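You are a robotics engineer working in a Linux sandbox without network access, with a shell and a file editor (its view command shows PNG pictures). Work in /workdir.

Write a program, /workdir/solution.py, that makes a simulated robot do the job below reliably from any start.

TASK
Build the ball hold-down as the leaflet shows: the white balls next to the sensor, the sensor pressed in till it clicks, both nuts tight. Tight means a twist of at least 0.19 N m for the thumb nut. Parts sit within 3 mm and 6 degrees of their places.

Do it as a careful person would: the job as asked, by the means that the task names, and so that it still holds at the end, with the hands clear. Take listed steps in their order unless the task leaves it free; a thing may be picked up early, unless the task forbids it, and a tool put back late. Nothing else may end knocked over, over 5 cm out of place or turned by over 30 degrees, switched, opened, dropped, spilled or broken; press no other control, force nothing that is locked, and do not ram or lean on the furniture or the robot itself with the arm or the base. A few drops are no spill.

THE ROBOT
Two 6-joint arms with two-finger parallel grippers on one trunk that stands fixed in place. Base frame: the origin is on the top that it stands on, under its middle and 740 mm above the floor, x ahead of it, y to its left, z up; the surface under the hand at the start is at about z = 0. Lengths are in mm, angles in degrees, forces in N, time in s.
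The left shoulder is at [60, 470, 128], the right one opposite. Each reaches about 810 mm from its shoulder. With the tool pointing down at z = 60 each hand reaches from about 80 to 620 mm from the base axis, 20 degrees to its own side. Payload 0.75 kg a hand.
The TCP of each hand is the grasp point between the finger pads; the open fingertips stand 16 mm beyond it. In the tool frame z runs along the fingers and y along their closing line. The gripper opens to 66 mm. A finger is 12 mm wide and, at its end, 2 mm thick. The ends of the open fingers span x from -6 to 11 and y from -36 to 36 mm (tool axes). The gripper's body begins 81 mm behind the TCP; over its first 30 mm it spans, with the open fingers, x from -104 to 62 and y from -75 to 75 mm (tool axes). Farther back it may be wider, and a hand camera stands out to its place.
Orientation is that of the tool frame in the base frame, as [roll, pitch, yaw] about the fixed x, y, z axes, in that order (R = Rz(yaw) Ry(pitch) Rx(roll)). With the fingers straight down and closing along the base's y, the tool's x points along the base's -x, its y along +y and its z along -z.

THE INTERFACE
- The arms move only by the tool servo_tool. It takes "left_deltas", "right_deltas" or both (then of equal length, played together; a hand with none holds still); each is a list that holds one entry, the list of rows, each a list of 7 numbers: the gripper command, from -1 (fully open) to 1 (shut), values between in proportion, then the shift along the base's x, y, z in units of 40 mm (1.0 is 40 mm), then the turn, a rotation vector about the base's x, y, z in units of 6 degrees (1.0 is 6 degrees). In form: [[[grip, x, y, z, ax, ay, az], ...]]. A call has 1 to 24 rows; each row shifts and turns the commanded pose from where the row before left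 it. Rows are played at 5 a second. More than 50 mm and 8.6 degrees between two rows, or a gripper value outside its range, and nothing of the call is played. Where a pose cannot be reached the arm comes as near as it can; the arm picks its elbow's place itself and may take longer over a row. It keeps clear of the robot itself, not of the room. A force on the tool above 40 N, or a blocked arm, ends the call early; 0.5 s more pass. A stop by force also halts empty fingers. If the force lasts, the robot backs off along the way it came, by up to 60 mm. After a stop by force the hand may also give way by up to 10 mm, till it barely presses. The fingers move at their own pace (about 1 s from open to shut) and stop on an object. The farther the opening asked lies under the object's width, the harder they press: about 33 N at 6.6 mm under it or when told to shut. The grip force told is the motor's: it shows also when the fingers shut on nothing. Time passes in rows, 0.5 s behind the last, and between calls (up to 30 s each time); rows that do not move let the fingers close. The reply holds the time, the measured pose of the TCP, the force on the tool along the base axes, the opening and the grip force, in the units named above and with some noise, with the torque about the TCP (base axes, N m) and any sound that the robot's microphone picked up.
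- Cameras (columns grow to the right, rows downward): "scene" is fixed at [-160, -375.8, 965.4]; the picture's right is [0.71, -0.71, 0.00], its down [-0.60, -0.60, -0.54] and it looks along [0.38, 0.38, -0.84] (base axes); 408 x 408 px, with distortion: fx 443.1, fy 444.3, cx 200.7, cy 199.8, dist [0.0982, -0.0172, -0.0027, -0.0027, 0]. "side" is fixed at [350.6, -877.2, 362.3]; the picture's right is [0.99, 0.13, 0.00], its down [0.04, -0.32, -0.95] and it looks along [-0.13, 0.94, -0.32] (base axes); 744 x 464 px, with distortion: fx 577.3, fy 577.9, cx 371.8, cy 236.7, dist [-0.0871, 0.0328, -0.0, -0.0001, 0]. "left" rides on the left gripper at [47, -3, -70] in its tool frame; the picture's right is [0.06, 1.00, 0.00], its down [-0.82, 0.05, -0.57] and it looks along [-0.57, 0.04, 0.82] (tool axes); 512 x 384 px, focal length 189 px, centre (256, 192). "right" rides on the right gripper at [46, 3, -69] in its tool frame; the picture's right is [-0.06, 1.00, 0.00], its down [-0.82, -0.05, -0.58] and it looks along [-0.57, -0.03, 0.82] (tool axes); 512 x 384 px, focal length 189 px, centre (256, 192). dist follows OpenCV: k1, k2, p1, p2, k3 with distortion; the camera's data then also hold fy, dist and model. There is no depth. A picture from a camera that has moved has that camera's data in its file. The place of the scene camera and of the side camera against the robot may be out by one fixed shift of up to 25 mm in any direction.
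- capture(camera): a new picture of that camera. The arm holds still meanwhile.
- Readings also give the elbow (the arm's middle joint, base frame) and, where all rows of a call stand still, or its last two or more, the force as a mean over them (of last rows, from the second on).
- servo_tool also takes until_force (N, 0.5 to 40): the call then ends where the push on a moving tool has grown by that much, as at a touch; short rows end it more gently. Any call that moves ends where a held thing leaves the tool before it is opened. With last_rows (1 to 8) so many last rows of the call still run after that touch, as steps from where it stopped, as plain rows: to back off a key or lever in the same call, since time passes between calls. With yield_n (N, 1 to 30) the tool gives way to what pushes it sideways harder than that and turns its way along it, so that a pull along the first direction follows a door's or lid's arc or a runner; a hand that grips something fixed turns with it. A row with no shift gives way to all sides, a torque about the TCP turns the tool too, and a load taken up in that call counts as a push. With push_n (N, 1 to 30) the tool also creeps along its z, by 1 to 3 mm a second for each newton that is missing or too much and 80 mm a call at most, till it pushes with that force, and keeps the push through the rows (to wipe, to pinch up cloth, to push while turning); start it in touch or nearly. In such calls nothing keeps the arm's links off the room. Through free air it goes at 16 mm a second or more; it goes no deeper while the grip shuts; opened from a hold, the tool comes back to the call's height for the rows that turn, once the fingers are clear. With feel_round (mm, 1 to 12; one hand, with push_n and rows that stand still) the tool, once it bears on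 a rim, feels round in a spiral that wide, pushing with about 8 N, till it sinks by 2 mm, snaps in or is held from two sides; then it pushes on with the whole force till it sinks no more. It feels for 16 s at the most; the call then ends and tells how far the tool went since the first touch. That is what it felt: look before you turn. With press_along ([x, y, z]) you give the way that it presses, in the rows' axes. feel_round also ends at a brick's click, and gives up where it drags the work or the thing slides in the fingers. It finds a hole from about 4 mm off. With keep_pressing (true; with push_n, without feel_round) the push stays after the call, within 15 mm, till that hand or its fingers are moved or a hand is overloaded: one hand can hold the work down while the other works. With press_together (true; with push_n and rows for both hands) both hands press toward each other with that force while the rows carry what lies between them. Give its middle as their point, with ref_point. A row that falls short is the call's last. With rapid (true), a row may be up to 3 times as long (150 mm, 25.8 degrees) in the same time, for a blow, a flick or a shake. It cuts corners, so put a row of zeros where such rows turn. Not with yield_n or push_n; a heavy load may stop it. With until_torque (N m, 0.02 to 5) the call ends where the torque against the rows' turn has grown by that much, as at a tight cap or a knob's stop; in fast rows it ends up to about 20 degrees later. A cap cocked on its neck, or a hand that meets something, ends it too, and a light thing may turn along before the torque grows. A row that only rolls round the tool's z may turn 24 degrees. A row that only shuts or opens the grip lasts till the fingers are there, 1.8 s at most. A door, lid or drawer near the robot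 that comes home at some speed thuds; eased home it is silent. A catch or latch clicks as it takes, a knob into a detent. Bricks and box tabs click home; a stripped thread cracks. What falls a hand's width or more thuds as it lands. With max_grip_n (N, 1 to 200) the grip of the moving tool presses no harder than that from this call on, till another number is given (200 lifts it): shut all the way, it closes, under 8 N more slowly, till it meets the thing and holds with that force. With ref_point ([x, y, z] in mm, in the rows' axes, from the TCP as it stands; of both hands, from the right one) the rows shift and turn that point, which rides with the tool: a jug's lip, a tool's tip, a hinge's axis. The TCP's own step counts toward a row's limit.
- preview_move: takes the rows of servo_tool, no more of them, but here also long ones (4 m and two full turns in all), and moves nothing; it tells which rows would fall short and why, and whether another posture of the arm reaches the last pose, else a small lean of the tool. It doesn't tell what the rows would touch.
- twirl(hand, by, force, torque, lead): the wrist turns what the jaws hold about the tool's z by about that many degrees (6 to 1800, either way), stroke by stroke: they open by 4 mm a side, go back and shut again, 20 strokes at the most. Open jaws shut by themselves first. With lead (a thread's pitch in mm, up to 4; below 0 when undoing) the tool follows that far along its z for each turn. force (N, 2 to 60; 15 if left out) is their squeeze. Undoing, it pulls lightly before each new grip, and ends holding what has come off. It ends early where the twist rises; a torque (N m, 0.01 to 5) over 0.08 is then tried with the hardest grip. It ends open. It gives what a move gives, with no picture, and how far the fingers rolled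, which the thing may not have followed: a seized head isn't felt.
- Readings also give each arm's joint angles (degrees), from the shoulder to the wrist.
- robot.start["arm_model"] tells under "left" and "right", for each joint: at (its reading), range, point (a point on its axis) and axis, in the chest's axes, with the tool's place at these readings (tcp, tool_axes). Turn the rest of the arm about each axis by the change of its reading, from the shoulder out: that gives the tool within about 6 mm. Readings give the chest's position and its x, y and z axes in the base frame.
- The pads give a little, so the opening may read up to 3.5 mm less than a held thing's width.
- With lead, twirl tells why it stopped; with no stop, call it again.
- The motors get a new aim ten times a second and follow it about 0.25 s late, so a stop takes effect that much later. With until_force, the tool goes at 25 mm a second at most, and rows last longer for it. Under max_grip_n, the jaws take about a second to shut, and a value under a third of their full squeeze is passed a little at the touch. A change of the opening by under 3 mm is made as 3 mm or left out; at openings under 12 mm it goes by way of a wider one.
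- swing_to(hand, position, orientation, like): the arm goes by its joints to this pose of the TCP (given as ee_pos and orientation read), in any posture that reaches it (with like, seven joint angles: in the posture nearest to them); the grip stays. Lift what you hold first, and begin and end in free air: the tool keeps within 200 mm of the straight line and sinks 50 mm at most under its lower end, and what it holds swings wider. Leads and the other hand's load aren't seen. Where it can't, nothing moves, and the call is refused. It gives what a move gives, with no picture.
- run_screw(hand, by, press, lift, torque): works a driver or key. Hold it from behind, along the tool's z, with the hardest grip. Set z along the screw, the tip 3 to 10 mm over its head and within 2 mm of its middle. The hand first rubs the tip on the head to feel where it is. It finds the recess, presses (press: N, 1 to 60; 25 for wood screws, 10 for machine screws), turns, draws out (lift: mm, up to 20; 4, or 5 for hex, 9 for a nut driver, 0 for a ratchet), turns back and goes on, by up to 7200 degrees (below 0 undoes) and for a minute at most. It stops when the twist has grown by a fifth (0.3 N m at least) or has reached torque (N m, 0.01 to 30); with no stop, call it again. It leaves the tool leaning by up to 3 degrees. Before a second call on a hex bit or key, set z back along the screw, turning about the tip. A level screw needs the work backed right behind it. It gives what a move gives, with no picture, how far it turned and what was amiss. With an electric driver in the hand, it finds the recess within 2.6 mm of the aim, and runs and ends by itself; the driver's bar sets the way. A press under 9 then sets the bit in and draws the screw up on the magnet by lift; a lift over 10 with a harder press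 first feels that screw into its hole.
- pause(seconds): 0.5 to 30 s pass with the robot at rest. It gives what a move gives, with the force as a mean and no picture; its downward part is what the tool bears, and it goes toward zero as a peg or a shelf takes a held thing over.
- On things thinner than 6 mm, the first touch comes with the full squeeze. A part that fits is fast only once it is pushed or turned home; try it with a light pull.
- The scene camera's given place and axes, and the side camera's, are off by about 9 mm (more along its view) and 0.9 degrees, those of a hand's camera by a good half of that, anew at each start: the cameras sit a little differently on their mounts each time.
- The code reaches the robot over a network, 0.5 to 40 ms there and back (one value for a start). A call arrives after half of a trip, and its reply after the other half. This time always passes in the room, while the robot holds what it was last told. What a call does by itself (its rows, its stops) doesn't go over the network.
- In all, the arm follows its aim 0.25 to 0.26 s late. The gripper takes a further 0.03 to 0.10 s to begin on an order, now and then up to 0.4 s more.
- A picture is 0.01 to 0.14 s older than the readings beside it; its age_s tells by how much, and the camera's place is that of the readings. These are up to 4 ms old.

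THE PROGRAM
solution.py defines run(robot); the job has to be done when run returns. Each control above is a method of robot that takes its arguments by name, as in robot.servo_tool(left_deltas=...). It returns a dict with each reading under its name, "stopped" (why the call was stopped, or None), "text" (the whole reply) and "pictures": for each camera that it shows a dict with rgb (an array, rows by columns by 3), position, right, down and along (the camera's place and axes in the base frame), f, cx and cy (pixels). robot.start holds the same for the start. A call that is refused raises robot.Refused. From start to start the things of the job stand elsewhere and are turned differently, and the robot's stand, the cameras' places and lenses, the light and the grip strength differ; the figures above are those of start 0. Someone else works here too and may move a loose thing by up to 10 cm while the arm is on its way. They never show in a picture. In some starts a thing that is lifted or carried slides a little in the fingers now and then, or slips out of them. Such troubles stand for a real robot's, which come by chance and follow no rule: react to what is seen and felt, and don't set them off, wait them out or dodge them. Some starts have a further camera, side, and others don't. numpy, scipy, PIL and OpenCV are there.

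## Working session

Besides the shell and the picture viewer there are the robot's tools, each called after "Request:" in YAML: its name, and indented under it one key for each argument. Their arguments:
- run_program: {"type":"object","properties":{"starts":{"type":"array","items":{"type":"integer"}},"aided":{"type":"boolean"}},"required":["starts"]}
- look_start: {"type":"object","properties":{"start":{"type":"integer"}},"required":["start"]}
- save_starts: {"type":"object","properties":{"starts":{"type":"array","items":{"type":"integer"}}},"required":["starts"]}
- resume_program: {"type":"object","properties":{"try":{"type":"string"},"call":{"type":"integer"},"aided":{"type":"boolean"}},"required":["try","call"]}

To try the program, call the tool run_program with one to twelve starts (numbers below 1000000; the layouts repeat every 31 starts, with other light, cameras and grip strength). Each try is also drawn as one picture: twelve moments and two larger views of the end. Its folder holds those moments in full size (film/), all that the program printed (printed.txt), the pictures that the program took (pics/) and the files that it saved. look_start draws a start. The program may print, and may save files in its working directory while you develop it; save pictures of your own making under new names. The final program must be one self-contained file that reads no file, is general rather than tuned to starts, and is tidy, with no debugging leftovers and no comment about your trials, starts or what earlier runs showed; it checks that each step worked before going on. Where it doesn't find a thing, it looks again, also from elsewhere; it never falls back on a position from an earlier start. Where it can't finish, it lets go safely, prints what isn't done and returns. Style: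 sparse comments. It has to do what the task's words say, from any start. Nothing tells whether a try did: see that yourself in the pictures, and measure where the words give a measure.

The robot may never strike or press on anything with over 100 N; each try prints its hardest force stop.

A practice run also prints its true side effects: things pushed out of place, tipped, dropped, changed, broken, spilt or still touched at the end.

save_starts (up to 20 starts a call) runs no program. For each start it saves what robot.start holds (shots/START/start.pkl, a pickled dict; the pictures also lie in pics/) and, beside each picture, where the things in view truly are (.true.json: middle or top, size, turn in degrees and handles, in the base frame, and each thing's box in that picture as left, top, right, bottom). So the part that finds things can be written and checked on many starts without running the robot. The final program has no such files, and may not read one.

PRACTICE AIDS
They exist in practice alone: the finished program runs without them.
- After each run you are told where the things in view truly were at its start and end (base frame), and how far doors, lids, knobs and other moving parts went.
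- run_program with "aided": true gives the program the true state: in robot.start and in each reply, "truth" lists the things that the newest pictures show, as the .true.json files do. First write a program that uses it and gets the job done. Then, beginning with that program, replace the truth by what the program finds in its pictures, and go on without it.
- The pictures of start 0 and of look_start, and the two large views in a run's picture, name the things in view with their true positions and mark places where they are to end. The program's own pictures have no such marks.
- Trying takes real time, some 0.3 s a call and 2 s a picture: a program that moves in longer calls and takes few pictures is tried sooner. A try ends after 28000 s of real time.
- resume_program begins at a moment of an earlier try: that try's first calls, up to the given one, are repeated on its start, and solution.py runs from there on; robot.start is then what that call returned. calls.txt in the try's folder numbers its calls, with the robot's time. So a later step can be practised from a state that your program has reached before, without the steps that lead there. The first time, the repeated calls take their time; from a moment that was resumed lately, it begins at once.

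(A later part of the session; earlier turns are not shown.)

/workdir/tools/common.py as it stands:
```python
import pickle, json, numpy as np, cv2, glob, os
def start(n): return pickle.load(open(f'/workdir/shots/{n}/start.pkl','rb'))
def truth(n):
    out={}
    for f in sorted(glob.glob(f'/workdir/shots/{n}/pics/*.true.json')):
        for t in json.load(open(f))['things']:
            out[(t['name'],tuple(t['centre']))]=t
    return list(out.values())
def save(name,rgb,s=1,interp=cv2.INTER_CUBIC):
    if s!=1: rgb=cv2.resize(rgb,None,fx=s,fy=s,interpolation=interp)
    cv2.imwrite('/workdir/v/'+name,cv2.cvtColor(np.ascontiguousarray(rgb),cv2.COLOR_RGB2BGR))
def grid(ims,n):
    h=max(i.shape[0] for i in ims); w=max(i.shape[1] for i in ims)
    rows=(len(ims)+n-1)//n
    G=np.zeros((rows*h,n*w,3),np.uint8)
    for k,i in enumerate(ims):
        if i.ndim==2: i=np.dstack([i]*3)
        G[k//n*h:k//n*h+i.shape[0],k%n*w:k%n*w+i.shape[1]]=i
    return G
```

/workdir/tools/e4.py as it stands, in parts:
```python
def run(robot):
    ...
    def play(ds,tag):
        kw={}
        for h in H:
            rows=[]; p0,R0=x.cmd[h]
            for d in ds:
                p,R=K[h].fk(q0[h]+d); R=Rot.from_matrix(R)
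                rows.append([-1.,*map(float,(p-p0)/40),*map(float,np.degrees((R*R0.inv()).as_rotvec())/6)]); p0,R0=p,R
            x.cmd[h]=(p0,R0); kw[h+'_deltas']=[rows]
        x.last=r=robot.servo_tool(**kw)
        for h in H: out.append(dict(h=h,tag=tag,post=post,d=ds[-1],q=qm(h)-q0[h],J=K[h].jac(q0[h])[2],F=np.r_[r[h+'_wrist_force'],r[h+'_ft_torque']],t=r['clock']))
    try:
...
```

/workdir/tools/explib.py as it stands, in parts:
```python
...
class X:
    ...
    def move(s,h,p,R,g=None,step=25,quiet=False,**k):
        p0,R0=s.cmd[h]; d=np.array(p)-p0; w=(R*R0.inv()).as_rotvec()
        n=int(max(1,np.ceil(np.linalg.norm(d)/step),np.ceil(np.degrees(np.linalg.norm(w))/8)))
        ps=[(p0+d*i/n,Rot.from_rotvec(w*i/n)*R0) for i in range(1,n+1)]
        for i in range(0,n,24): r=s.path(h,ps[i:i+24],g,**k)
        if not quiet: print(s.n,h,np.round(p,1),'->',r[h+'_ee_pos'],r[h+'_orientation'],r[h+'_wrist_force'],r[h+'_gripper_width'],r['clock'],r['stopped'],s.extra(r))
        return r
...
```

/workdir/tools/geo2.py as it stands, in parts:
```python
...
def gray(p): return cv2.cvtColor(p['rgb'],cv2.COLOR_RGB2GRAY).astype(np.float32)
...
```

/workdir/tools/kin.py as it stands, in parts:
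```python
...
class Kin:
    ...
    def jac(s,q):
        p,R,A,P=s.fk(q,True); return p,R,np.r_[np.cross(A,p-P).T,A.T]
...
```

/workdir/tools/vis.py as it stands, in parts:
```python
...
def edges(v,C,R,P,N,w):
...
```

View /workdir/v/a.png

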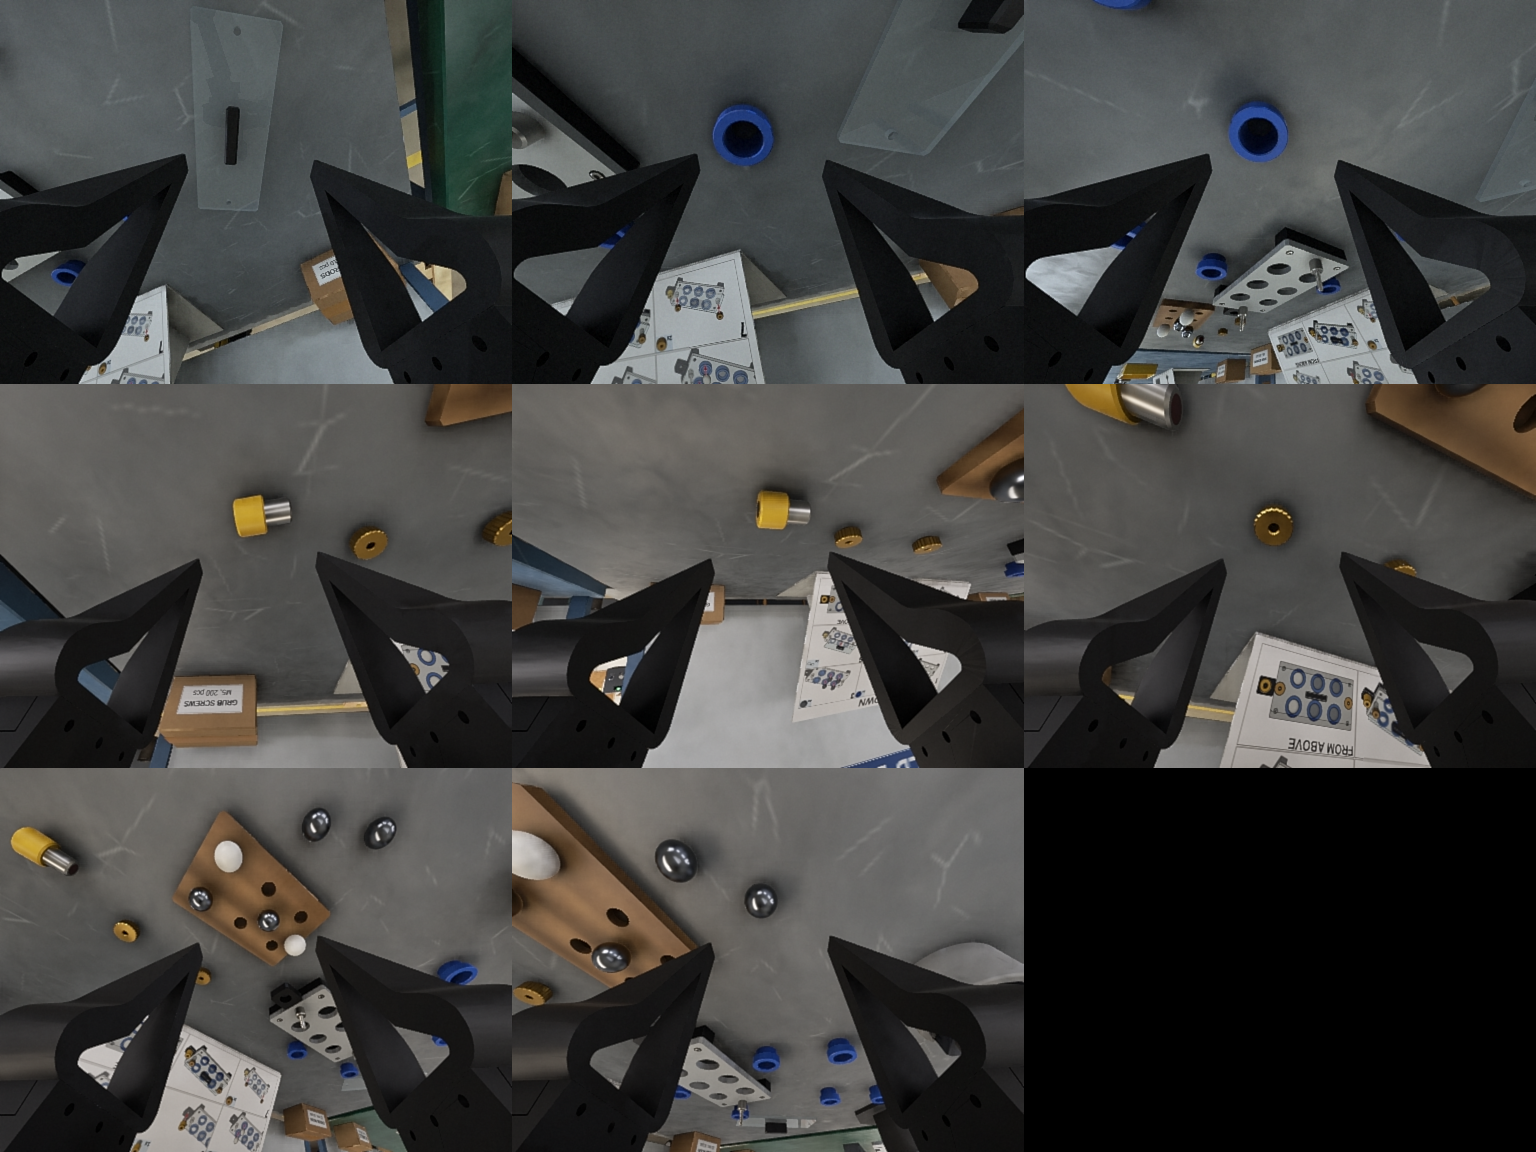

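```bash
cd /workdir/tools; cat > t.py <<'E'
from common import *
np.set_printoptions(suppress=True,linewidth=200,precision=2)
for n in (0,5):
  S=start(n)
  for h in ('left','right'):
    m=S['arm_model'][h]
    if n==0: print(h,m)
  print(S['chest position'],S['chest axes'],S['arm_model']['left']['point'][0],S['arm_model']['right']['point'][0])
print([ (start(n)['arm_model']['left']['point'][0],start(n)['chest position']) for n in range(1,31,6)])
sh=np.array([[60,470],[60,-470]])
for n in range(31):
    T=truth(n); c=[t for t in T if t['name']=='ball carrier'][0]
    a=np.radians(c['yaw']); u=np.array([np.cos(a),np.sin(a)]); o=np.array(c['centre'][:2])-19.5*u
    d=lambda p:np.linalg.norm(sh-p,axis=1).round().astype(int)
    v=np.array([-u[1],u[0]])
    H=np.array([d(o+i*54*u+j*27*v) for i in(-1,0,1) for j in(-1,1)])
    cov=[t for t in T if t['name']=='ball cover']; se=[t for t in T if 'sensor' in t['name']]
    print(n,o.round(),c['yaw'],'stud',d(o+94*u),d(o-94*u),'brk',d(o+128*u),'ctr',d(o),'holemax',H.max(0),'cov',[(t['centre'][:2],t['yaw']) for t in cov],[(t['centre'],t['size'],t['yaw']) for t in se])
E
python t.py
```

```text
left {'at': [53.38, 23.86, 0.0, 58.44, 0.07, 99.05, 52.96], 'range': [[-175.0, 175.0], [-104.0, 70.0], [0.0, 0.0], [2.0, 178.0], [-175.0, 175.0], [-105.0, 126.0], [-175.0, 175.0]], 'point': [[60.0, 470.0, -48.0], [60.0, 470.0, 0.0], [60.0, 470.0, 0.0], [164.9, 328.9, 250.3], [283.1, 169.8, 277.1], [342.2, 90.3, 290.5], [340.6, 92.2, 185.8]], 'axis': [[0.0, 0.0, -1.0], [0.8026, 0.5965, 0.0], [0.0, 0.0, 0.0], [0.8026, 0.5965, 0.0], [-0.5911, 0.7954, -0.134], [0.8027, 0.5963, -0.0013], [0.0151, -0.0182, 0.9997]], 'slides': [False, False, False, False, False, False, False], 'tcp': [339.3, 93.9, 90.8], 'tool_axes': [[-0.9999, 0.0067, 0.0145], [0.0069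, 0.9998, 0.0181], [-0.0143, 0.0182, -0.9997]]}
right {'at': [33.6, 0.01, 0.0, 91.38, 0.0, 89.74, 33.33], 'range': [[-175.0, 175.0], [-104.0, 70.0], [0.0, 0.0], [2.0, 178.0], [-175.0, 175.0], [-105.0, 126.0], [-175.0, 175.0]], 'point': [[60.0, -470.0, -48.0], [60.0, -470.0, 0.0], [60.0, -470.0, 0.0], [109.7, -437.0, 300.0], [276.2, -326.4, 295.2], [359.5, -271.1, 292.7], [357.7, -272.2, 188.0]], 'axis': [[0.0, 0.0, 1.0], [-0.5533, 0.833, 0.0], [0.0, 0.0, 0.0], [-0.5533, 0.833, 0.0], [0.8327, 0.5532, -0.0243], [-0.5533, 0.833, -0.0001], [-0.0164, -0.011, -0.9998]], 'slides': [False, False, False, False, False, False, False], 'tcp': [356.3, -273.3, 93.0], 'tool_axes': [[-0.9999, -0.0037, 0.0157], [-0.0039, 0.9999, -0.0109], [-0.0156, -0.011, -0.9998]]}
[-0.1, -0.1, 127.9] [[1.0, 0.0, 0.0], [0.0, 1.0, 0.0], [0.0, 0.0, 1.0]] [60.0, 470.0, -48.0] [60.0, -470.0, -48.0]
[-0.0, 0.1, 128.0] [[1.0, 0.0, 0.0], [0.0, 1.0, 0.0], [0.0, 0.0, 1.0]] [60.0, 470.0, -48.0] [60.0, -470.0, -48.0]
[([60.0, 470.0, -48.0], [-0.0, 0.1, 128.1]), ([60.0, 470.0, -48.0], [-0.0, -0.0, 128.3]), ([60.0, 470.0, -48.0], [-0.1, -0.1, 128.1]), ([60.0, 470.0, -48.0], [-0.1, -0.1, 128.1]), ([60.0, 470.0, -48.0], [0.0, -0.2, 127.8])]
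0 [332.  60.] -90.0 stud [573 513] [417 680] brk [603 485] ctr [492 595] holemax [552 656] cov [([373.0, 412.0], -35.0)] []
1 [266.  51.] -92.0 stud [551 473] [386 650] brk [582 442] ctr [466 561] holemax [527 621] cov [([445.0, 404.0], 68.0)] []
2 [275.   2.] 90.0 stud [432 605] [602 434] brk [403 637] ctr [515 518] holemax [576 579] cov [([488.0, 257.0], -36.0)] []
3 [332.  47.] -85.0 stud [587 508] [422 666] brk [619 482] ctr [503 585] holemax [563 645] cov [([382.0, 290.0], -89.0)] []
4 [310.  14.] -90.0 stud [604 464] [440 630] brk [635 435] ctr [520 545] holemax [580 606] cov [([464.0, 362.0], -89.0)] []
5 [305. -26.] 22.0 stud [568 583] [554 438] brk [577 611] ctr [553 507] holemax [587 566] cov [([461.0, 341.0], 90.0)] []
6 [306.  -3.] -1.0 stud [583 576] [495 493] brk [604 597] ctr [533 528] holemax [583 577] cov [([506.0, 381.0], 121.0)] []
7 [283.  76.] -86.0 stud [539 507] [370 676] brk [570 479] ctr [452 590] holemax [513 650] cov [([495.0, 360.0], 131.0)] []
8 [262.  58.] -85.0 stud [547 483] [373 652] brk [580 454] ctr [459 566] holemax [519 626] cov [([483.0, 350.0], 164.0)] []
9 [293.  76.] -94.0 stud [538 506] [384 684] brk [567 475] ctr [458 594] holemax [517 654] cov [([409.0, 410.0], -14.0)] []
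10 [282.  38.] -96.0 stud [566 466] [410 645] brk [597 434] ctr [485 555] holemax [545 614] cov [([336.0, 280.0], -71.0)] []
11 [252.  35.] -93.0 stud [561 452] [393 631] brk [592 421] ctr [475 541] holemax [535 600] cov [([437.0, 368.0], -86.0)] []
12 [391.  -4.] 105.0 stud [491 636] [667 517] brk [460 661] ctr [578 572] holemax [638 627] cov [([419.0, 333.0], -91.0)] []
13 [260.  64.] -90.0 stud [538 484] [370 660] brk [570 453] ctr [452 571] holemax [513 631] cov [([392.0, 418.0], -65.0)] []
14 [303.  33.] -152.0 stud [507 486] [511 637] brk [514 462] ctr [500 559] holemax [531 618] cov [([362.0, 274.0], -77.0)] []
15 [286.  -9.] -176.0 stud [503 474] [570 567] brk [497 463] ctr [530 514] holemax [576 565] cov [([466.0, 408.0], 140.0)] [([376.0, -388.0, 13.0], [26.0, 26.0, 38.0], 126.0)]
16 [348.  67.] -93.0 stud [571 526] [426 696] brk [600 497] ctr [495 610] holemax [554 670] cov [([348.0, 338.0], -88.0)] []
17 [282.  35.] -86.0 stud [575 471] [403 637] brk [608 443] ctr [488 552] holemax [548 612] cov [([498.0, 271.0], 71.0)] []
18 [317.   0.] -88.0 stud [621 458] [453 619] brk [652 431] ctr [535 536] holemax [596 596] cov [([395.0, 290.0], -90.0)] []
19 [284.  18.] -173.0 stud [481 495] [543 592] brk [477 483] ctr [504 537] holemax [549 590] cov [([365.0, 387.0], 81.0)] []
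20 [204. -89.] -179.0 stud [563 383] [606 451] brk [561 379] ctr [577 408] holemax [618 455] cov [([378.0, 269.0], 88.0)] []
21 [325. -23.] 52.0 stud [529 613] [604 426] brk [522 646] ctr [560 519] holemax [608 577] cov [([562.0, 315.0], -3.0)] []
22 [314.  12.] -174.0 stud [495 499] [567 602] brk [488 486] ctr [524 545] holemax [571 598] cov [([338.0, 231.0], -98.0)] []
23 [295.  29.] -82.0 stud [589 476] [413 633] brk [621 450] ctr [500 552] holemax [560 612] cov [([481.0, 298.0], 175.0)] []
24 [257. 117.] 19.0 stud [431 680] [399 566] brk [445 704] ctr [404 619] holemax [443 674] cov [([378.0, 443.0], 71.0)] []
25 [269. 154.] -174.0 stud [346 625] [431 703] brk [339 616] ctr [379 658] holemax [429 706] cov [([345.0, 340.0], -90.0)] []
26 [311. -47.] -19.0 stud [644 519] [512 482] brk [671 533] ctr [574 492] holemax [632 531] cov [([383.0, 385.0], -91.0)] []
27 [308.  49.] 83.0 stud [418 665] [566 487] brk [395 697] ctr [489 575] holemax [548 635] cov [([369.0, 485.0], 43.0)] []
28 [307.  66.] -120.0 stud [525 496] [436 684] brk [546 463] ctr [473 590] holemax [524 647] cov [([466.0, 381.0], 106.0)] []
29 [291.  30.] -69.0 stud [590 490] [404 620] brk [624 471] ctr [497 551] holemax [554 608] cov [([390.0, 271.0], -87.0)] []
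30 [299.  41.] 108.0 stud [399 636] [583 500] brk [366 664] ctr [491 565] holemax [549 623] cov [([395.0, 437.0], -11.0)] []
```

```bash
cd /workdir; df -h . | tail -1; ls runs runs/006_start1 | head -40; ls runs/006_start1/pics | head -8; du -sh runs/006_start1/*; head -5 runs/006_start1/calls.txt; cd tools; cat > t.py <<'E'
from common import *
np.set_printoptions(suppress=True,linewidth=200,precision=1)
P=np.array([[*start(n)['left_ee_pos'],*start(n)['left_orientation'],*start(n)['right_ee_pos'],*start(n)['right_orientation']] for n in range(31)])
print(P.min(0),P.max(0),abs(P).min(0))
import collections
D=collections.defaultdict(list)
for n in range(31):
    for t in truth(n): D[t['name']].append(t['centre'])
for k,v in D.items(): v=np.array(v); print(k,len(v),v.min(0),v.max(0))
S=start(0); print({k:(v if k!='rgb' else 0) for k,v in S['pictures']['left'].items()})
im=np.full((760,1100,3),255,np.uint8)
col={'ball cup':(0,0,255),'steel ball':(60,60,60),'nylon ball':(0,200,200),'thumb nut':(230,160,0),'ball cover':(0,180,0),'ball carrier':(255,0,0)}
for k,v in D.items():
    for c in v: cv2.circle(im,(int(550-c[1]),int(650-c[0])),4,col.get(k,(255,0,255)),-1)
for y in(470,0,-470): cv2.circle(im,(550-y,650-(60 if y else 0)),50,(0,0,0),1)
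save('a.png',im,.6,cv2.INTER_AREA)
E
python t.py
```

```text
/dev/vda        252G  1.9G   80G   3% /
runs:
003_start0
004_start0
005_start0
006_start1
006_start13
006_start17
006_start4
007_start21
007_start6

runs/006_start1:
calls.txt
film
film.png
log.pkl
pics
printed.txt
solution.py
000_left.json
000_left.png
000_right.json
000_right.png
000_scene.json
000_scene.png
000_side.json
000_side.png
4.0K	runs/006_start1/calls.txt
2.2M	runs/006_start1/film
1.1M	runs/006_start1/film.png
44M	runs/006_start1/log.pkl
26M	runs/006_start1/pics
4.0K	runs/006_start1/printed.txt
8.0K	runs/006_start1/solution.py
1 1.4 s servo_tool
2 3.5 s servo_tool
3 6.0 s servo_tool
4 6.0 s capture
5 8.3 s servo_tool
[ 283.1   -1.4  216.1  178.8   -0.9  179.5  275.8 -350.2  219.4 -179.6   -1.  -180. ] [ 362.   209.3  260.6  179.2   -0.6  179.8  400.3 -134.7  339.5 -179.    -0.6 -179.5] [283.1   1.4 216.1 178.8   0.6 179.5 275.8 134.7 219.4 179.    0.6 179.5]
ball carrier 31 [185. -89.  31.] [386. 152.  31.]
ball cup 186 [ -45. -179.   11.] [588. 507.  11.]
steel ball 124 [  22. -440.   13.] [451.  51.  25.]
nylon ball 61 [  71. -407.   13.] [422. -55.  25.]
ball cover 31 [336. 231.  14.] [562. 485.  14.]
thumb nut 62 [ 229. -334.    7.] [508.  17.   7.]
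card sensor 1 [ 376. -388.   13.] [ 376. -388.   13.]
{'position': array([292.2,  89.5, 289. ]), 'right': array([-0.1,  1. ,  0. ]), 'down': array([0.8, 0. , 0.6]), 'along': array([ 0.6,  0. , -0.8]), 'f': 189.1, 'cx': 256.0, 'cy': 192.0, 'age_s': 0.04, 'rgb': 0}
```

View /workdir/v/a.png

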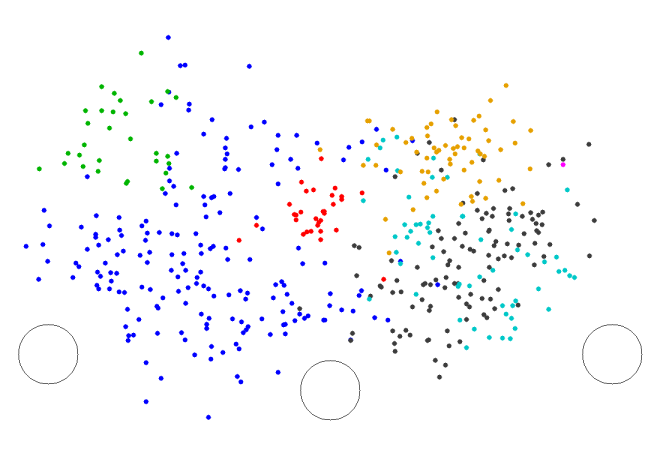

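```bash
mkdir -p /workdir/src; cd /workdir/src
cat > m1_arm.py <<'E'
"""Builds the ball hold-down: cups, steel balls, white balls, sensor, cover, nuts.

Lengths are in mm and angles in radians. Both arms are first calibrated on the
carrier; after that, every pose is a true pose in the base frame.
"""
from dataclasses import dataclass

import cv2
import numpy as np
from scipy.ndimage import map_coordinates
from scipy.optimize import least_squares
from scipy.spatial.transform import Rotation

DEG = np.pi / 180
UP = np.array([0., 0., 1.])


class Trouble(Exception):
    """A step did not work out."""


# ---------------------------------------------------------------- geometry

def turn(axis, angle):
    angle = np.asarray(angle, float)
    i, j = (axis + 1) % 3, (axis + 2) % 3
    R = np.zeros(angle.shape + (3, 3))
    R[..., axis, axis] = 1
    R[..., i, i] = R[..., j, j] = np.cos(angle)
    R[..., j, i] = np.sin(angle)
    R[..., i, j] = -R[..., j, i]
    return R


def exp_rot(w):
    return cv2.Rodrigues(np.asarray(w, float))[0]


def log_rot(R):
    return Rotation.from_matrix(R).as_rotvec()


def flip(R):
    return np.swapaxes(R, -1, -2)


def wrap(angle):
    return (angle + np.pi) % (2 * np.pi) - np.pi


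def norm(v):
    return np.linalg.norm(v, axis=-1)


def at(xy, z):
    return np.array([xy[0], xy[1], z], float)


def ring(radius, z=0., count=24):
    a = np.arange(count) * 2 * np.pi / count
    return np.c_[radius * np.cos(a), radius * np.sin(a), np.full(count, float(z))]


def lattice(*axes):
    return np.stack(np.meshgrid(*axes, indexing="ij"), -1).reshape(-1, len(axes)).astype(float)


def attitude(yaw, tilt=0., side=0.):
    """Fingers down, the camera looking along yaw; tilt swings the fingers that way."""
    return turn(2, yaw) @ turn(0, side) @ turn(1, -np.asarray(tilt)) @ np.diag([-1., 1., -1.])


# ---------------------------------------------------------------- arms

FINGERTIP = 16.
OPEN = 66.
FRICTION = np.array([.3, .45, .45, .15, .15, .3]) * DEG
FRICTION_PER_MM = np.array([0, .0006, .0004, 0, 0, 0]) * DEG
TOOL_IN_WRIST = np.array([[0., 0., 1.], [0., 1., 0.], [-1., 0., 0.]])


class Arm:
    """One arm. q holds the true joint angles: the readings plus their offsets."""

    def __init__(self, robot, name):
        self.robot, self.name = robot, name
        model = robot.start["arm_model"][name]
        points = np.array(model["point"], float)
        self.side = np.sign(points[1, 1])
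        self.shoulder = points[1] + robot.start["chest position"]
        self.upper = norm(points[3] - points[1])
        self.fore = norm(points[5] - points[3])
        self.hand = norm(np.array(model["tcp"]) - points[5])
        self.crank = np.arccos((points[3, 2] - points[1, 2]) / self.upper) - model["at"][1] * DEG
        self.limits = np.delete(model["range"], 2, 0) * DEG + [4 * DEG, -4 * DEG]
        self.limits[2, 0] = self.crank + 14 * DEG
        self.offset = np.zeros(6)
        self.slack = np.zeros(6)
        self.opening = OPEN
        self.note(robot.start)

        picture = robot.start["pictures"][name]
        p, R = self.pose()
        self.drawn_mount = np.array([47.3, -2.83 * self.side, -70.]), R.T @ camera_axes(picture)
        self.camera_bias = picture["position"] - p - R @ self.drawn_mount[0]
        self.mount = self.drawn_mount

    def fk(self, q):
        q = np.moveaxis(np.asarray(q, float), -1, 0)
        waist = turn(2, q[0])
        upper = waist @ turn(1, q[1] + self.crank)
        fore = waist @ turn(1, q[1] + q[2] - np.pi / 2)
        hand = fore @ turn(0, q[3]) @ turn(1, q[4]) @ turn(0, q[5])
        p = self.shoulder + self.upper * upper[..., 2] + self.fore * fore[..., 0] + self.hand * hand[..., 0]
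        return p, hand @ TOOL_IN_WRIST

    def ik(self, p, R):
        w = p - self.hand * R[..., 2] - self.shoulder
        waist = np.arctan2(w[..., 1], w[..., 0])
        cosine = (norm(w) ** 2 - self.upper ** 2 - self.fore ** 2) / (2 * self.upper * self.fore)
        bend = np.arccos(np.clip(cosine, -1, 1))
        lean = np.arctan2(norm(w[..., :2]), w[..., 2]) - np.arctan2(
            self.fore * np.sin(bend), self.upper + self.fore * np.cos(bend))
        M = flip(turn(2, waist) @ turn(1, lean + bend - np.pi / 2)) @ R @ TOOL_IN_WRIST.T
        return np.stack([waist, lean - self.crank, bend + self.crank, np.arctan2(M[..., 1, 0], -M[..., 2, 0]),
                         np.arccos(np.clip(M[..., 0, 0], -1, 1)), np.arctan2(M[..., 0, 1], M[..., 0, 2])], -1)

    def allowed(self, q):
        reading = q - self.offset
        inside = ((reading > self.limits[:, 0]) & (reading < self.limits[:, 1])).all(-1)
        return inside & (q[..., 2] > self.crank + 8 * DEG) & (abs(q[..., 3]) < 80 * DEG) & (q[..., 4] > 15 * DEG)

    def pose(self):
        return self.fk(self.q)

    def bearing(self, p):
        return np.arctan2(p[1] - self.shoulder[1], p[0] - self.shoulder[0])

    def note(self, reply):
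        self.reply = reply
        R = Rotation.from_euler("xyz", reply[self.name + "_orientation"], degrees=True).as_matrix()
        self.q = self.ik(np.array(reply[self.name + "_ee_pos"], float), R) + self.offset
        self.width = reply[self.name + "_gripper_width"]
        self.force = np.array(reply[self.name + "_wrist_force"], float)

    def recalibrate(self, x):
        self.q = self.q - self.offset + x[:6]
        self.offset = x[:6].copy()
        self.mount = self.drawn_mount[0] + x[6:9], self.drawn_mount[1] @ exp_rot(x[9:12])

    def friction(self, q):
        return FRICTION + FRICTION_PER_MM * norm((self.fk(q)[0] - self.shoulder)[..., :2])[..., None]

    def send(self, aims, **options):
        """Plays the steps between the given commanded joint angles."""
        p, R = self.fk(np.array(aims) - self.offset)
        steps = np.c_[np.diff(p, axis=0) / 40, log_rot(R[1:] @ flip(R[:-1])) / (6 * DEG)]
        rows = np.c_[np.full(len(steps), 1 - 2 * self.opening / OPEN), steps].tolist()
        for i in range(0, len(rows), 24):
            self.note(self.robot.servo_tool(**{self.name + "_deltas": [rows[i:i + 24]]}, **options))
            if self.reply["stopped"]:
                break
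        return self.reply["stopped"]

    def follow(self, path, **options):
        """Runs through joint angles, leading each joint by the play that its friction gives it."""
        aims, last, slack = [self.q + self.slack], self.q, self.slack
        for q, band in zip(path, self.friction(np.array(path))):
            moving = abs(q - last) > .03 * DEG
            slack = np.where(moving, np.sign(q - last) * band, slack)
            last = np.where(moving, q, last)
            aims.append(last + slack)
        stopped = self.send(aims, **options)
        self.slack = slack * (not stopped)
        return stopped

    def paced(self, path, pace=36.):
        """Spaces a dense path into rows that start and end gently."""
        p, R = self.fk(path)
        cost = np.maximum(norm(np.diff(p, axis=0)) / pace, norm(log_rot(R[1:] @ flip(R[:-1]))) / (6.5 * DEG))
        length = np.r_[0, np.cumsum(cost + 1e-9)]
        count = int(np.ceil(length[-1] + (1 if length[-1] > .5 else 0)))
        speed = np.minimum(1, np.minimum(np.arange(count) + 1, count - np.arange(count)) / 2)
        marks = np.cumsum(speed) / speed.sum() * length[-1]
        return np.array([np.interp(marks, length, path[:, j]) for j in range(6)]).T

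    def straight(self, p, R=None, start=None, count=16):
        p0, R0 = self.fk(self.q if start is None else start)
        w = np.zeros(3) if R is None else log_rot(R @ R0.T)
        t = np.linspace(0, 1, count)[:, None]
        path = self.ik(p0 + t * (p - p0), Rotation.from_rotvec(t * w).as_matrix() @ R0)
        path[:, 5] = np.unwrap(path[:, 5])
        return path

    def line(self, p, R=None, pace=25., **options):
        return self.follow(self.paced(self.straight(p, R), pace), **options)

    def grip(self, opening, **options):
        self.opening = opening
        self.send([self.q] * 2, **options)

    def view_of(self, picture):
        R = camera_axes(picture) @ self.drawn_mount[1].T
        reading = self.ik(picture["position"] - self.camera_bias - R @ self.drawn_mount[0], R)
        return View(picture, self, reading, self.width)

    def capture(self):
        return self.view_of(self.robot.capture(camera=self.name)["pictures"][self.name])


def camera_axes(picture):
    return Rotation.from_matrix(np.array([picture["right"], picture["down"], picture["along"]]).T).as_matrix()

E
cat > m2_view.py <<'E'

# ---------------------------------------------------------------- pictures

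FINGER_SHAPE = np.array([[-3, -.5, 17], [10, -.5, 17], [-3, 3.5, 17], [10, 3.5, 17],
                         [-18, -.5, -66], [25, -.5, -56], [-18, 56, -66], [25, 50, -56]], float)


class View:
    """A picture from a hand's camera, placed by its arm's calibration."""

    def __init__(self, picture, arm, reading, width):
        self.rgb = np.ascontiguousarray(picture["rgb"])
        self.gray = cv2.cvtColor(self.rgb, cv2.COLOR_RGB2GRAY).astype(np.float32)
        self.f = picture["f"]
        self.centre = np.array([picture["cx"], picture["cy"]]) - .5
        self.arm, self.reading, self.width = arm, reading, width
        self.place()

    def place(self):
        self.tool = p, R = self.arm.fk(self.reading + self.arm.offset)
        self.C, self.R = p + R @ self.arm.mount[0], R @ self.arm.mount[1]
        hidden = np.zeros(self.gray.shape, np.uint8)
        for side in (-1, 1):
            finger = (FINGER_SHAPE + [0, self.width / 2, 0]) * [1, side, 1]
            outline = self.project(p + finger @ R.T)
            cv2.fillConvexPoly(hidden, cv2.convexHull(outline.astype(np.int32)), 1)
            u = int(np.clip(outline[5, 0], 0, hidden.shape[1]))
            hidden[195:, slice(0, u) if side < 0 else slice(u, None)] = 1
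        self.free = cv2.dilate(hidden, np.ones((7, 7), np.uint8)) == 0

    def project(self, X, camera=None):
        C, R = camera or (self.C, self.R)
        q = (X - C) @ R
        return self.centre + self.f * q[..., :2] / np.maximum(q[..., 2:], 1e-3)

    def ray(self, uv):
        uv = np.asarray(uv, float)
        d = np.concatenate([(uv - self.centre) / self.f, np.ones(uv.shape[:-1] + (1,))], -1) @ self.R.T
        return d / norm(d)[..., None]

    def ground(self, uv, z):
        d = self.ray(uv)
        return self.C + d * (z - self.C[2]) / np.minimum(d[..., 2:], -1e-3)

    def open_at(self, uv):
        u, v = np.moveaxis(np.clip(np.rint(uv), -1, 9999).astype(int), -1, 0)
        rows, columns = self.free.shape
        inside = (u > 1) & (v > 1) & (u < columns - 2) & (v < rows - 2)
        return inside & self.free[np.clip(v, 0, rows - 1), np.clip(u, 0, columns - 1)]

    def sees(self, X):
        return self.open_at(self.project(X))

    def plan(self, image, corner, z, step, shape):
        """The picture as a map at height z (rows along x, columns along y), and where that is seen."""
        X = np.empty(shape + (3,))
        X[..., 0] = corner[0] + step * np.arange(shape[0])[:, None]
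        X[..., 1] = corner[1] + step * np.arange(shape[1])
        X[..., 2] = z
        uv = np.clip(self.project(X), -9, 9999).astype(np.float32)
        return cv2.remap(image, uv[..., 0], uv[..., 1], cv2.INTER_LINEAR), self.open_at(uv), X


def sample(image, uv, order=1):
    return map_coordinates(image, [uv[..., 1], uv[..., 0]], order=order, mode="nearest", prefilter=False)


def find_edges(image, uv, normals, span):
    """Where the image falls most steeply along each normal: place, height of the fall, level inside."""
    s = np.arange(-span - 1, span + 1.01, .25)
    values = sample(image, uv[:, None] + s[:, None] * normals[:, None], 3)
    fall = values[:, :-4] - values[:, 4:]
    rows, best = np.arange(len(uv)), fall.argmax(1)
    k = np.clip(best, 1, fall.shape[1] - 2)
    a, b, c = fall[rows, k - 1], fall[rows, k], fall[rows, k + 1]
    shift = s[k + 2] + .25 * np.clip(.5 * (a - c) / (a - 2 * b + c - 1e-9), -1, 1)
    return uv + shift[:, None] * normals, np.where(best == k, b, 0), values[rows, k]


def image_normals(project, points, outward, tangents):
    uv = project(points)
    t = project(points + .1 * tangents) - uv
    n = np.c_[t[:, 1], -t[:, 0]] / (norm(t)[:, None] + 1e-9)
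    return uv, n * np.sign((n * (project(points + .1 * outward) - uv)).sum(1))[:, None]


# ---------------------------------------------------------------- the carrier

PLATE_TOP, STUD_TOP = 26., 61.
HOLES = lattice([-54, 0, 54], [-27, 27], [0])
STUDS = lattice([-94, 94], [0], [0])
SOCKET = np.array([128., 0., 0.])
TABLE_CORNER, TABLE_SIZE = np.array([-120., -600.]), np.array([820, 1200])


def rectangle_edges(half_length, half_width, skip=0., spacing=4.):
    points, outward = [], []
    for side in (-1, 1):
        for t in np.arange(6 - half_length, half_length - 5, spacing):
            points.append([t, side * half_width, 0])
            outward.append([0, side, 0])
        for t in np.arange(6 - half_width, half_width - 5, spacing):
            if abs(t) >= skip:
                points.append([side * half_length, t, 0])
                outward.append([side, 0, 0])
    return np.array(points, float), np.array(outward, float)


def plate_edges(empty):
    points, outward = rectangle_edges(106, 53, 12)
    rim = ring(1, 0, 32)
    return (np.vstack([points] + [HOLES[i] + 16.1 * rim for i in empty]),
            np.vstack([outward] + [-rim for _ in empty]))


@dataclass
class Frame:
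    """A place and a yaw on the table."""
    origin: np.ndarray
    yaw: float

    def world(self, local):
        return self.origin + np.asarray(local, float) @ turn(2, self.yaw).T

    def local(self, world):
        return (world - self.origin) @ turn(2, self.yaw)

    def moved(self, x):
        return Frame(self.origin + [x[0], x[1], 0], self.yaw + x[2])


def fit_plate(view, empty, camera_for, start, scale):
    """Fits the plate's edges. camera_for(x) is the camera in the carrier's frame."""
    points, outward = plate_edges(empty)
    x = np.array(start, float)
    for span in (7, 4, 2.5, 1.5):
        camera = camera_for(x)
        uv, n = image_normals(lambda X: view.project(X, camera), points, outward, np.cross(outward, UP))
        edge, fall, inside = find_edges(view.gray, uv, n, span)
        seen = view.open_at(uv)
        if seen.sum() < 30:
            return None
        ok = seen & (fall > 6) & (inside > .6 * np.percentile(inside[seen], 70))
        if ok.sum() < 30:
            return None
        fit = least_squares(lambda x: ((view.project(points[ok], camera_for(x)) - edge[ok]) * n[ok]).sum(1) + .15,
                            x, loss="cauchy", f_scale=span / 5, x_scale=scale, xtol=1e-4, ftol=1e-5)
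        x = fit.x
    return x, fit, seen.sum()


def plate_sighting(view, carrier):
    """The camera's pose against the empty carrier, with the weight that it deserves."""
    C, R = carrier.local(view.C), turn(2, -carrier.yaw) @ view.R

    def camera_for(x):
        R1 = R @ exp_rot(x[3:])
        return R1 @ R.T @ C + x[:3], R1

    result = fit_plate(view, range(6), camera_for, np.zeros(6), [1, 1, 1, .01, .01, .01])
    if result is None:
        return None
    x, fit, seen = result
    good = (abs(fit.fun) < .4).sum()
    if good < max(110, .6 * seen):
        return None
    C, R = camera_for(x)
    spread = np.linalg.inv(fit.jac.T @ fit.jac) * .25 ** 2 + np.diag([.1] * 3 + [.0005] * 3) ** 2
    return view, C, R, np.linalg.cholesky(np.linalg.inv(spread))


def plate_template(yaw, step):
    reach = np.arange(-148, 148.1, step)
    X = lattice(reach, reach, [0]) @ turn(2, yaw)
    beyond = np.maximum(abs(X[:, 0]) - 106, abs(X[:, 1]) - 53)
    hole = norm(X[:, None] - HOLES).min(1)
    parts = [((beyond < -2) & (hole > 21), 1.), (hole < 16, -.4), ((beyond > 2) & (beyond < 12), -.6)]
    bracket = (X[:, 0] > 110) & (X[:, 0] < 143) & (abs(X[:, 1]) < 15)
    shape = len(reach), len(reach)
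    return sum(m * w / m.sum() for m, w in parts).reshape(shape).astype(np.float32), bracket.reshape(shape)


def spot_plate(view, step=4):
    """Searches a picture for the carrier. Gives a score and a rough frame."""
    shape = tuple(np.array([520, 800]) // step + 74)
    corner = np.array([40., -400.]) - 148
    red = cv2.GaussianBlur(view.rgb[..., 0].astype(np.float32), (0, 0), 1)
    level, seen, X = view.plan(np.log(red + 8), corner, PLATE_TOP, step, shape)
    seen &= norm(X[..., :2] - view.C[:2]) < 1.6 * view.C[2]
    if seen.sum() < 500:
        return 0, None
    level = np.where(seen, level - np.median(level[seen]), 0).astype(np.float32)
    bright = np.clip(level, -.1, .3)
    best = 0, None, None
    for yaw in np.arange(0, 180, 4) * DEG:
        score = cv2.matchTemplate(bright, plate_template(yaw, step)[0], cv2.TM_CCORR)
        cell = np.unravel_index(score.argmax(), score.shape)
        if score[cell] > best[0]:
            best = score[cell], yaw, cell
    score, yaw, cell = best
    if cell is None:
        return 0, None
    size = 2 * 148 // step + 1
    patch = level[cell[0]:cell[0] + size, cell[1]:cell[1] + size]
    if patch[plate_template(yaw + np.pi, step)[1]].mean() < patch[plate_template(yaw, step)[1]].mean():
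        yaw += np.pi
    return score, Frame(at(corner + 148 + step * np.array(cell), PLATE_TOP), wrap(yaw))


def calibrate(arms, sightings, carrier):
    """Fits the joints' offsets, the cameras' mounts and the carrier's place. Gives each sighting's misfit."""
    prior = np.r_[np.tile([2 * DEG] * 6 + [5] * 3 + [.4 * DEG] * 3, len(arms)), 50, 50, .2]
    C, R, weight = (np.array([s[i] for s in sightings]) for i in (1, 2, 3))
    readings = np.array([s[0].reading for s in sightings])

    def misfit(x):
        x = x * prior
        frame, error = carrier.moved(x[-3:]), np.zeros((len(sightings), 6))
        for arm, y in zip(arms, x[:-3].reshape(-1, 12)):
            own = np.array([s[0].arm is arm for s in sightings])
            if own.any():
                p, T = arm.fk(readings[own] + y[:6])
                axes = turn(2, -frame.yaw) @ T @ arm.drawn_mount[1] @ exp_rot(y[9:])
                w = log_rot(flip(R[own]) @ axes)
                place = frame.local(p + T @ (arm.drawn_mount[0] + y[6:9]))
                error[own] = np.c_[place - np.einsum("nij,nj->ni", axes @ flip(R[own]), C[own]), w]
        return np.einsum("nij,ni->nj", weight, error)

    x = least_squares(lambda x: np.r_[misfit(x).ravel(), x], np.zeros(len(prior))).x
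    x = least_squares(lambda x: np.r_[misfit(x).ravel(), x], x, loss="soft_l1", f_scale=3, max_nfev=15).x
    for arm, y in zip(arms, (x * prior)[:-3].reshape(-1, 12)):
        arm.recalibrate(y)
    return carrier.moved((x * prior)[-3:]), np.sqrt((misfit(x) ** 2).mean(1))

E
cd /workdir/tools; cat > t.py <<'E'
from common import *; import time
exec(open('/workdir/src/m1_arm.py').read()+open('/workdir/src/m2_view.py').read())
np.set_printoptions(suppress=True,linewidth=220,precision=2)
class R_: pass
ims=[]
for s in (1,4,13,17):
    r=R_(); r.start=start(s); L=pickle.load(open(f'/workdir/runs/006_start{s}/log.pkl','rb'))
    arms={h:Arm(r,h) for h in('left','right')}
    if s==1:
        for h,a in arms.items(): print(a.q/DEG,r.start[h+'_joint angles'],a.crank/DEG,a.upper,a.fore,a.hand,a.fk(a.q)[0],r.start[h+'_ee_pos'])
    V=[]
    for e in L:
        if e['kind']=='cap':
            a=arms[e['h']]; a.note(e['r']); v=a.view_of(e['pictures'][e['h']]); v.tag=e['tag']; V.append(v)
    c=[t for t in truth(s) if t['name']=='ball carrier'][0]; yaw=c['yaw']*DEG; o=np.array(c['centre'])-19.5*turn(2,yaw)[:,0]
    S=[];t=time.time()
    for v in V[::2]:
        sc,fr=spot_plate(v); si=plate_sighting(v,fr) if fr else None
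        if s==1: print(v.tag,round(float(sc),2),(fr.origin-o)[:2],round(wrap(fr.yaw-yaw)/DEG),si is not None)
        if si and abs(wrap(fr.yaw-yaw))<1: S.append(si); f0=fr
    t1=time.time()
    fr,mis=calibrate(list(arms.values()),S,f0); print(s,len(S),len(V[::2]),t1-t,time.time()-t1,fr.origin-o,wrap(fr.yaw-yaw)/DEG,mis)
    for a in arms.values(): print(a.offset/DEG,a.mount[0]-a.drawn_mount[0])
    if s==1:
      ws=set()
      for v in V:
        k=(v.arm.name,round(v.width/10))
        if k not in ws and len(ims)<4:
            ws.add(k); v.place(); im=np.clip(v.rgb*1.8,0,255).astype(np.uint8); cs,_=cv2.findContours(v.free.astype(np.uint8),cv2.RETR_LIST,cv2.CHAIN_APPROX_SIMPLE); cv2.drawContours(im,cs,-1,(255,0,0),1); ims.append(im)
save('a.png',grid(ims,2))
E
python t.py
```

```text
[-63.49  36.56  37.11   0.01 107.66 -63.08] [63.5, 36.6, 0.0, 37.2, 0.1, 107.7, 63.0] 11.230377303972402 305.8741244368343 300.0184827639791 199.75740286657714 [287.6  13.9 218.2] [287.6, 13.9, 218.2]
[39.09  1.18 89.93  0.1  89.96 38.89] [39.1, 1.2, 0.0, 89.9, 0.1, 90.0, 38.8] 11.228461265916103 305.86786362741674 300.0416137804888 199.73667665203604 [ 340.7 -241.4  221.3] [340.7, -241.4, 221.3]
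j0+1 0.32 [ 6.32 -7.49] 0 True
j1+1 0.32 [  6.32 -11.49] 0 True
j2+1 0.32 [  6.32 -11.49] 0 True
j3+1 0.32 [ 6.32 -7.49] 0 True
j4+1 0.32 [  6.32 -11.49] 0 True
j5+1 0.32 [  6.32 -11.49] 0 True
dither 0.32 [ 6.32 -7.49] 0 True
dither 0.32 [ 6.32 -7.49] 0 True
wide 0.31 [10.32  0.51] -180 True
wide 0.35 [  6.32 -15.49] 0 True
wide 0.33 [ 2.32 -7.49] 0 True
wide 0.27 [ 14.32 -15.49] 0 True
wide 0.25 [10.32  4.51] 0 True
wide 0.35 [18.32 -7.49] 0 True
wide 0.21 [ 14.32 -23.49] -180 True
wide 0.31 [  2.32 -11.49] -180 True
wide 0.22 [-1.68 12.51] -180 True
grip 0.17 [14.32  0.51] -180 True
grip 0.18 [14.32  0.51] -180 True
j0+1 0.27 [-1.68 -7.49] 0 True
j1+1 0.27 [-1.68 -7.49] 0 True
j2+1 0.27 [-1.68 -7.49] 0 True
j3+1 0.27 [-1.68 -7.49] 0 True
j4+1 0.27 [-1.68 -7.49] 0 True
j5+1 0.26 [-1.68 -7.49] 0 True
dither 0.27 [-1.68 -7.49] 0 True
dither 0.27 [-1.68 -7.49] 0 True
wide 0.26 [ 2.32 -7.49] 176 True
wide 0.27 [ 2.32 -7.49] -4 True
wide 0.28 [ 2.32 -3.49] 176 True
wide 0.23 [ -5.68 -11.49] -4 True
wide 0.31 [-9.68 -7.49] -4 True
wide 0.32 [-5.68  0.51] 0 True
wide 0.25 [ 2.32 -3.49] 176 True
wide 0.31 [-1.68 -3.49] 0 True
wide 0.24 [-1.68 -7.49] -4 True
grip 0.11 [282.32  12.51] -128 False
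grip 0.09 [ 2.32 -3.49] -4 False
1 27 38 6.8922953605651855 0.16806888580322266 [ 0.63  0.93 -5.  ] 0.45611256358443464 [1.25 1.27 0.51 1.05 0.57 0.89 0.9  0.51 2.52 1.47 2.27 1.7  3.61 0.89 1.56 0.93 1.13 0.57 0.8  0.5  0.95 0.95 1.68 1.83 2.   1.26 0.68]
[ 1.91 -0.12 -0.04 -3.51  1.76  1.84] [ 1.64  2.18 -3.39]
[ 0.92  0.01  0.04 -1.77 -0.95 -1.46] [ 1.2   3.36 -7.02]
4 28 38 6.175779342651367 0.10897564888000488 [-5.26  2.04 -5.  ] 0.30685004250685993 [0.98 1.65 0.43 1.02 0.61 0.86 0.74 1.8  1.93 1.91 3.39 1.46 1.19 0.71 0.66 0.72 0.75 1.34 0.64 0.73 0.65 2.88 0.87 0.76 0.81 1.32 1.3  1.03]
[-0.23  0.04  0.17  1.22  1.62  1.61] [ 3.44 -2.02  0.49]
[ 0.4   0.11 -0.03 -0.35  0.8  -0.17] [ 0.89 -0.68 -3.3 ]
13 33 38 5.399900436401367 0.1486959457397461 [-2.2   1.32 -5.  ] 0.354916195214586 [1.09 0.73 0.93 0.33 0.83 0.67 0.44 1.08 1.75 1.86 2.1  2.27 1.07 1.96 3.34 1.79 0.88 1.05 0.9  0.9  0.76 1.   0.96 0.61 2.42 1.74 1.33 3.82 3.1  2.64 1.04 1.91 1.07]
[-0.18  0.4  -0.26  1.1   1.07 -1.79] [-3.99 -4.61  9.32]
[-0.08  0.15  0.17  0.53  0.04  0.34] [-7.94 -1.84  8.76]
17 31 38 5.257567644119263 0.12702727317810059 [ 0.75 -1.96 -5.  ] 0.24855855217908301 [0.87 0.51 1.92 0.76 0.98 1.21 1.14 1.23 3.8  3.98 2.7  2.76 1.69 3.33 2.1  0.89 1.14 1.26 0.69 0.74 1.04 0.61 0.77 1.26 0.69 1.01 2.56 2.03 2.66 1.37 0.95]
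[-0.17  0.04 -0.43 -0.65 -0.45  3.2 ] [-1.67 -0.76 -1.4 ]
[ 0.15 -0.11  0.26 -1.48  0.18  0.27] [0.46 3.61 3.1 ]
```

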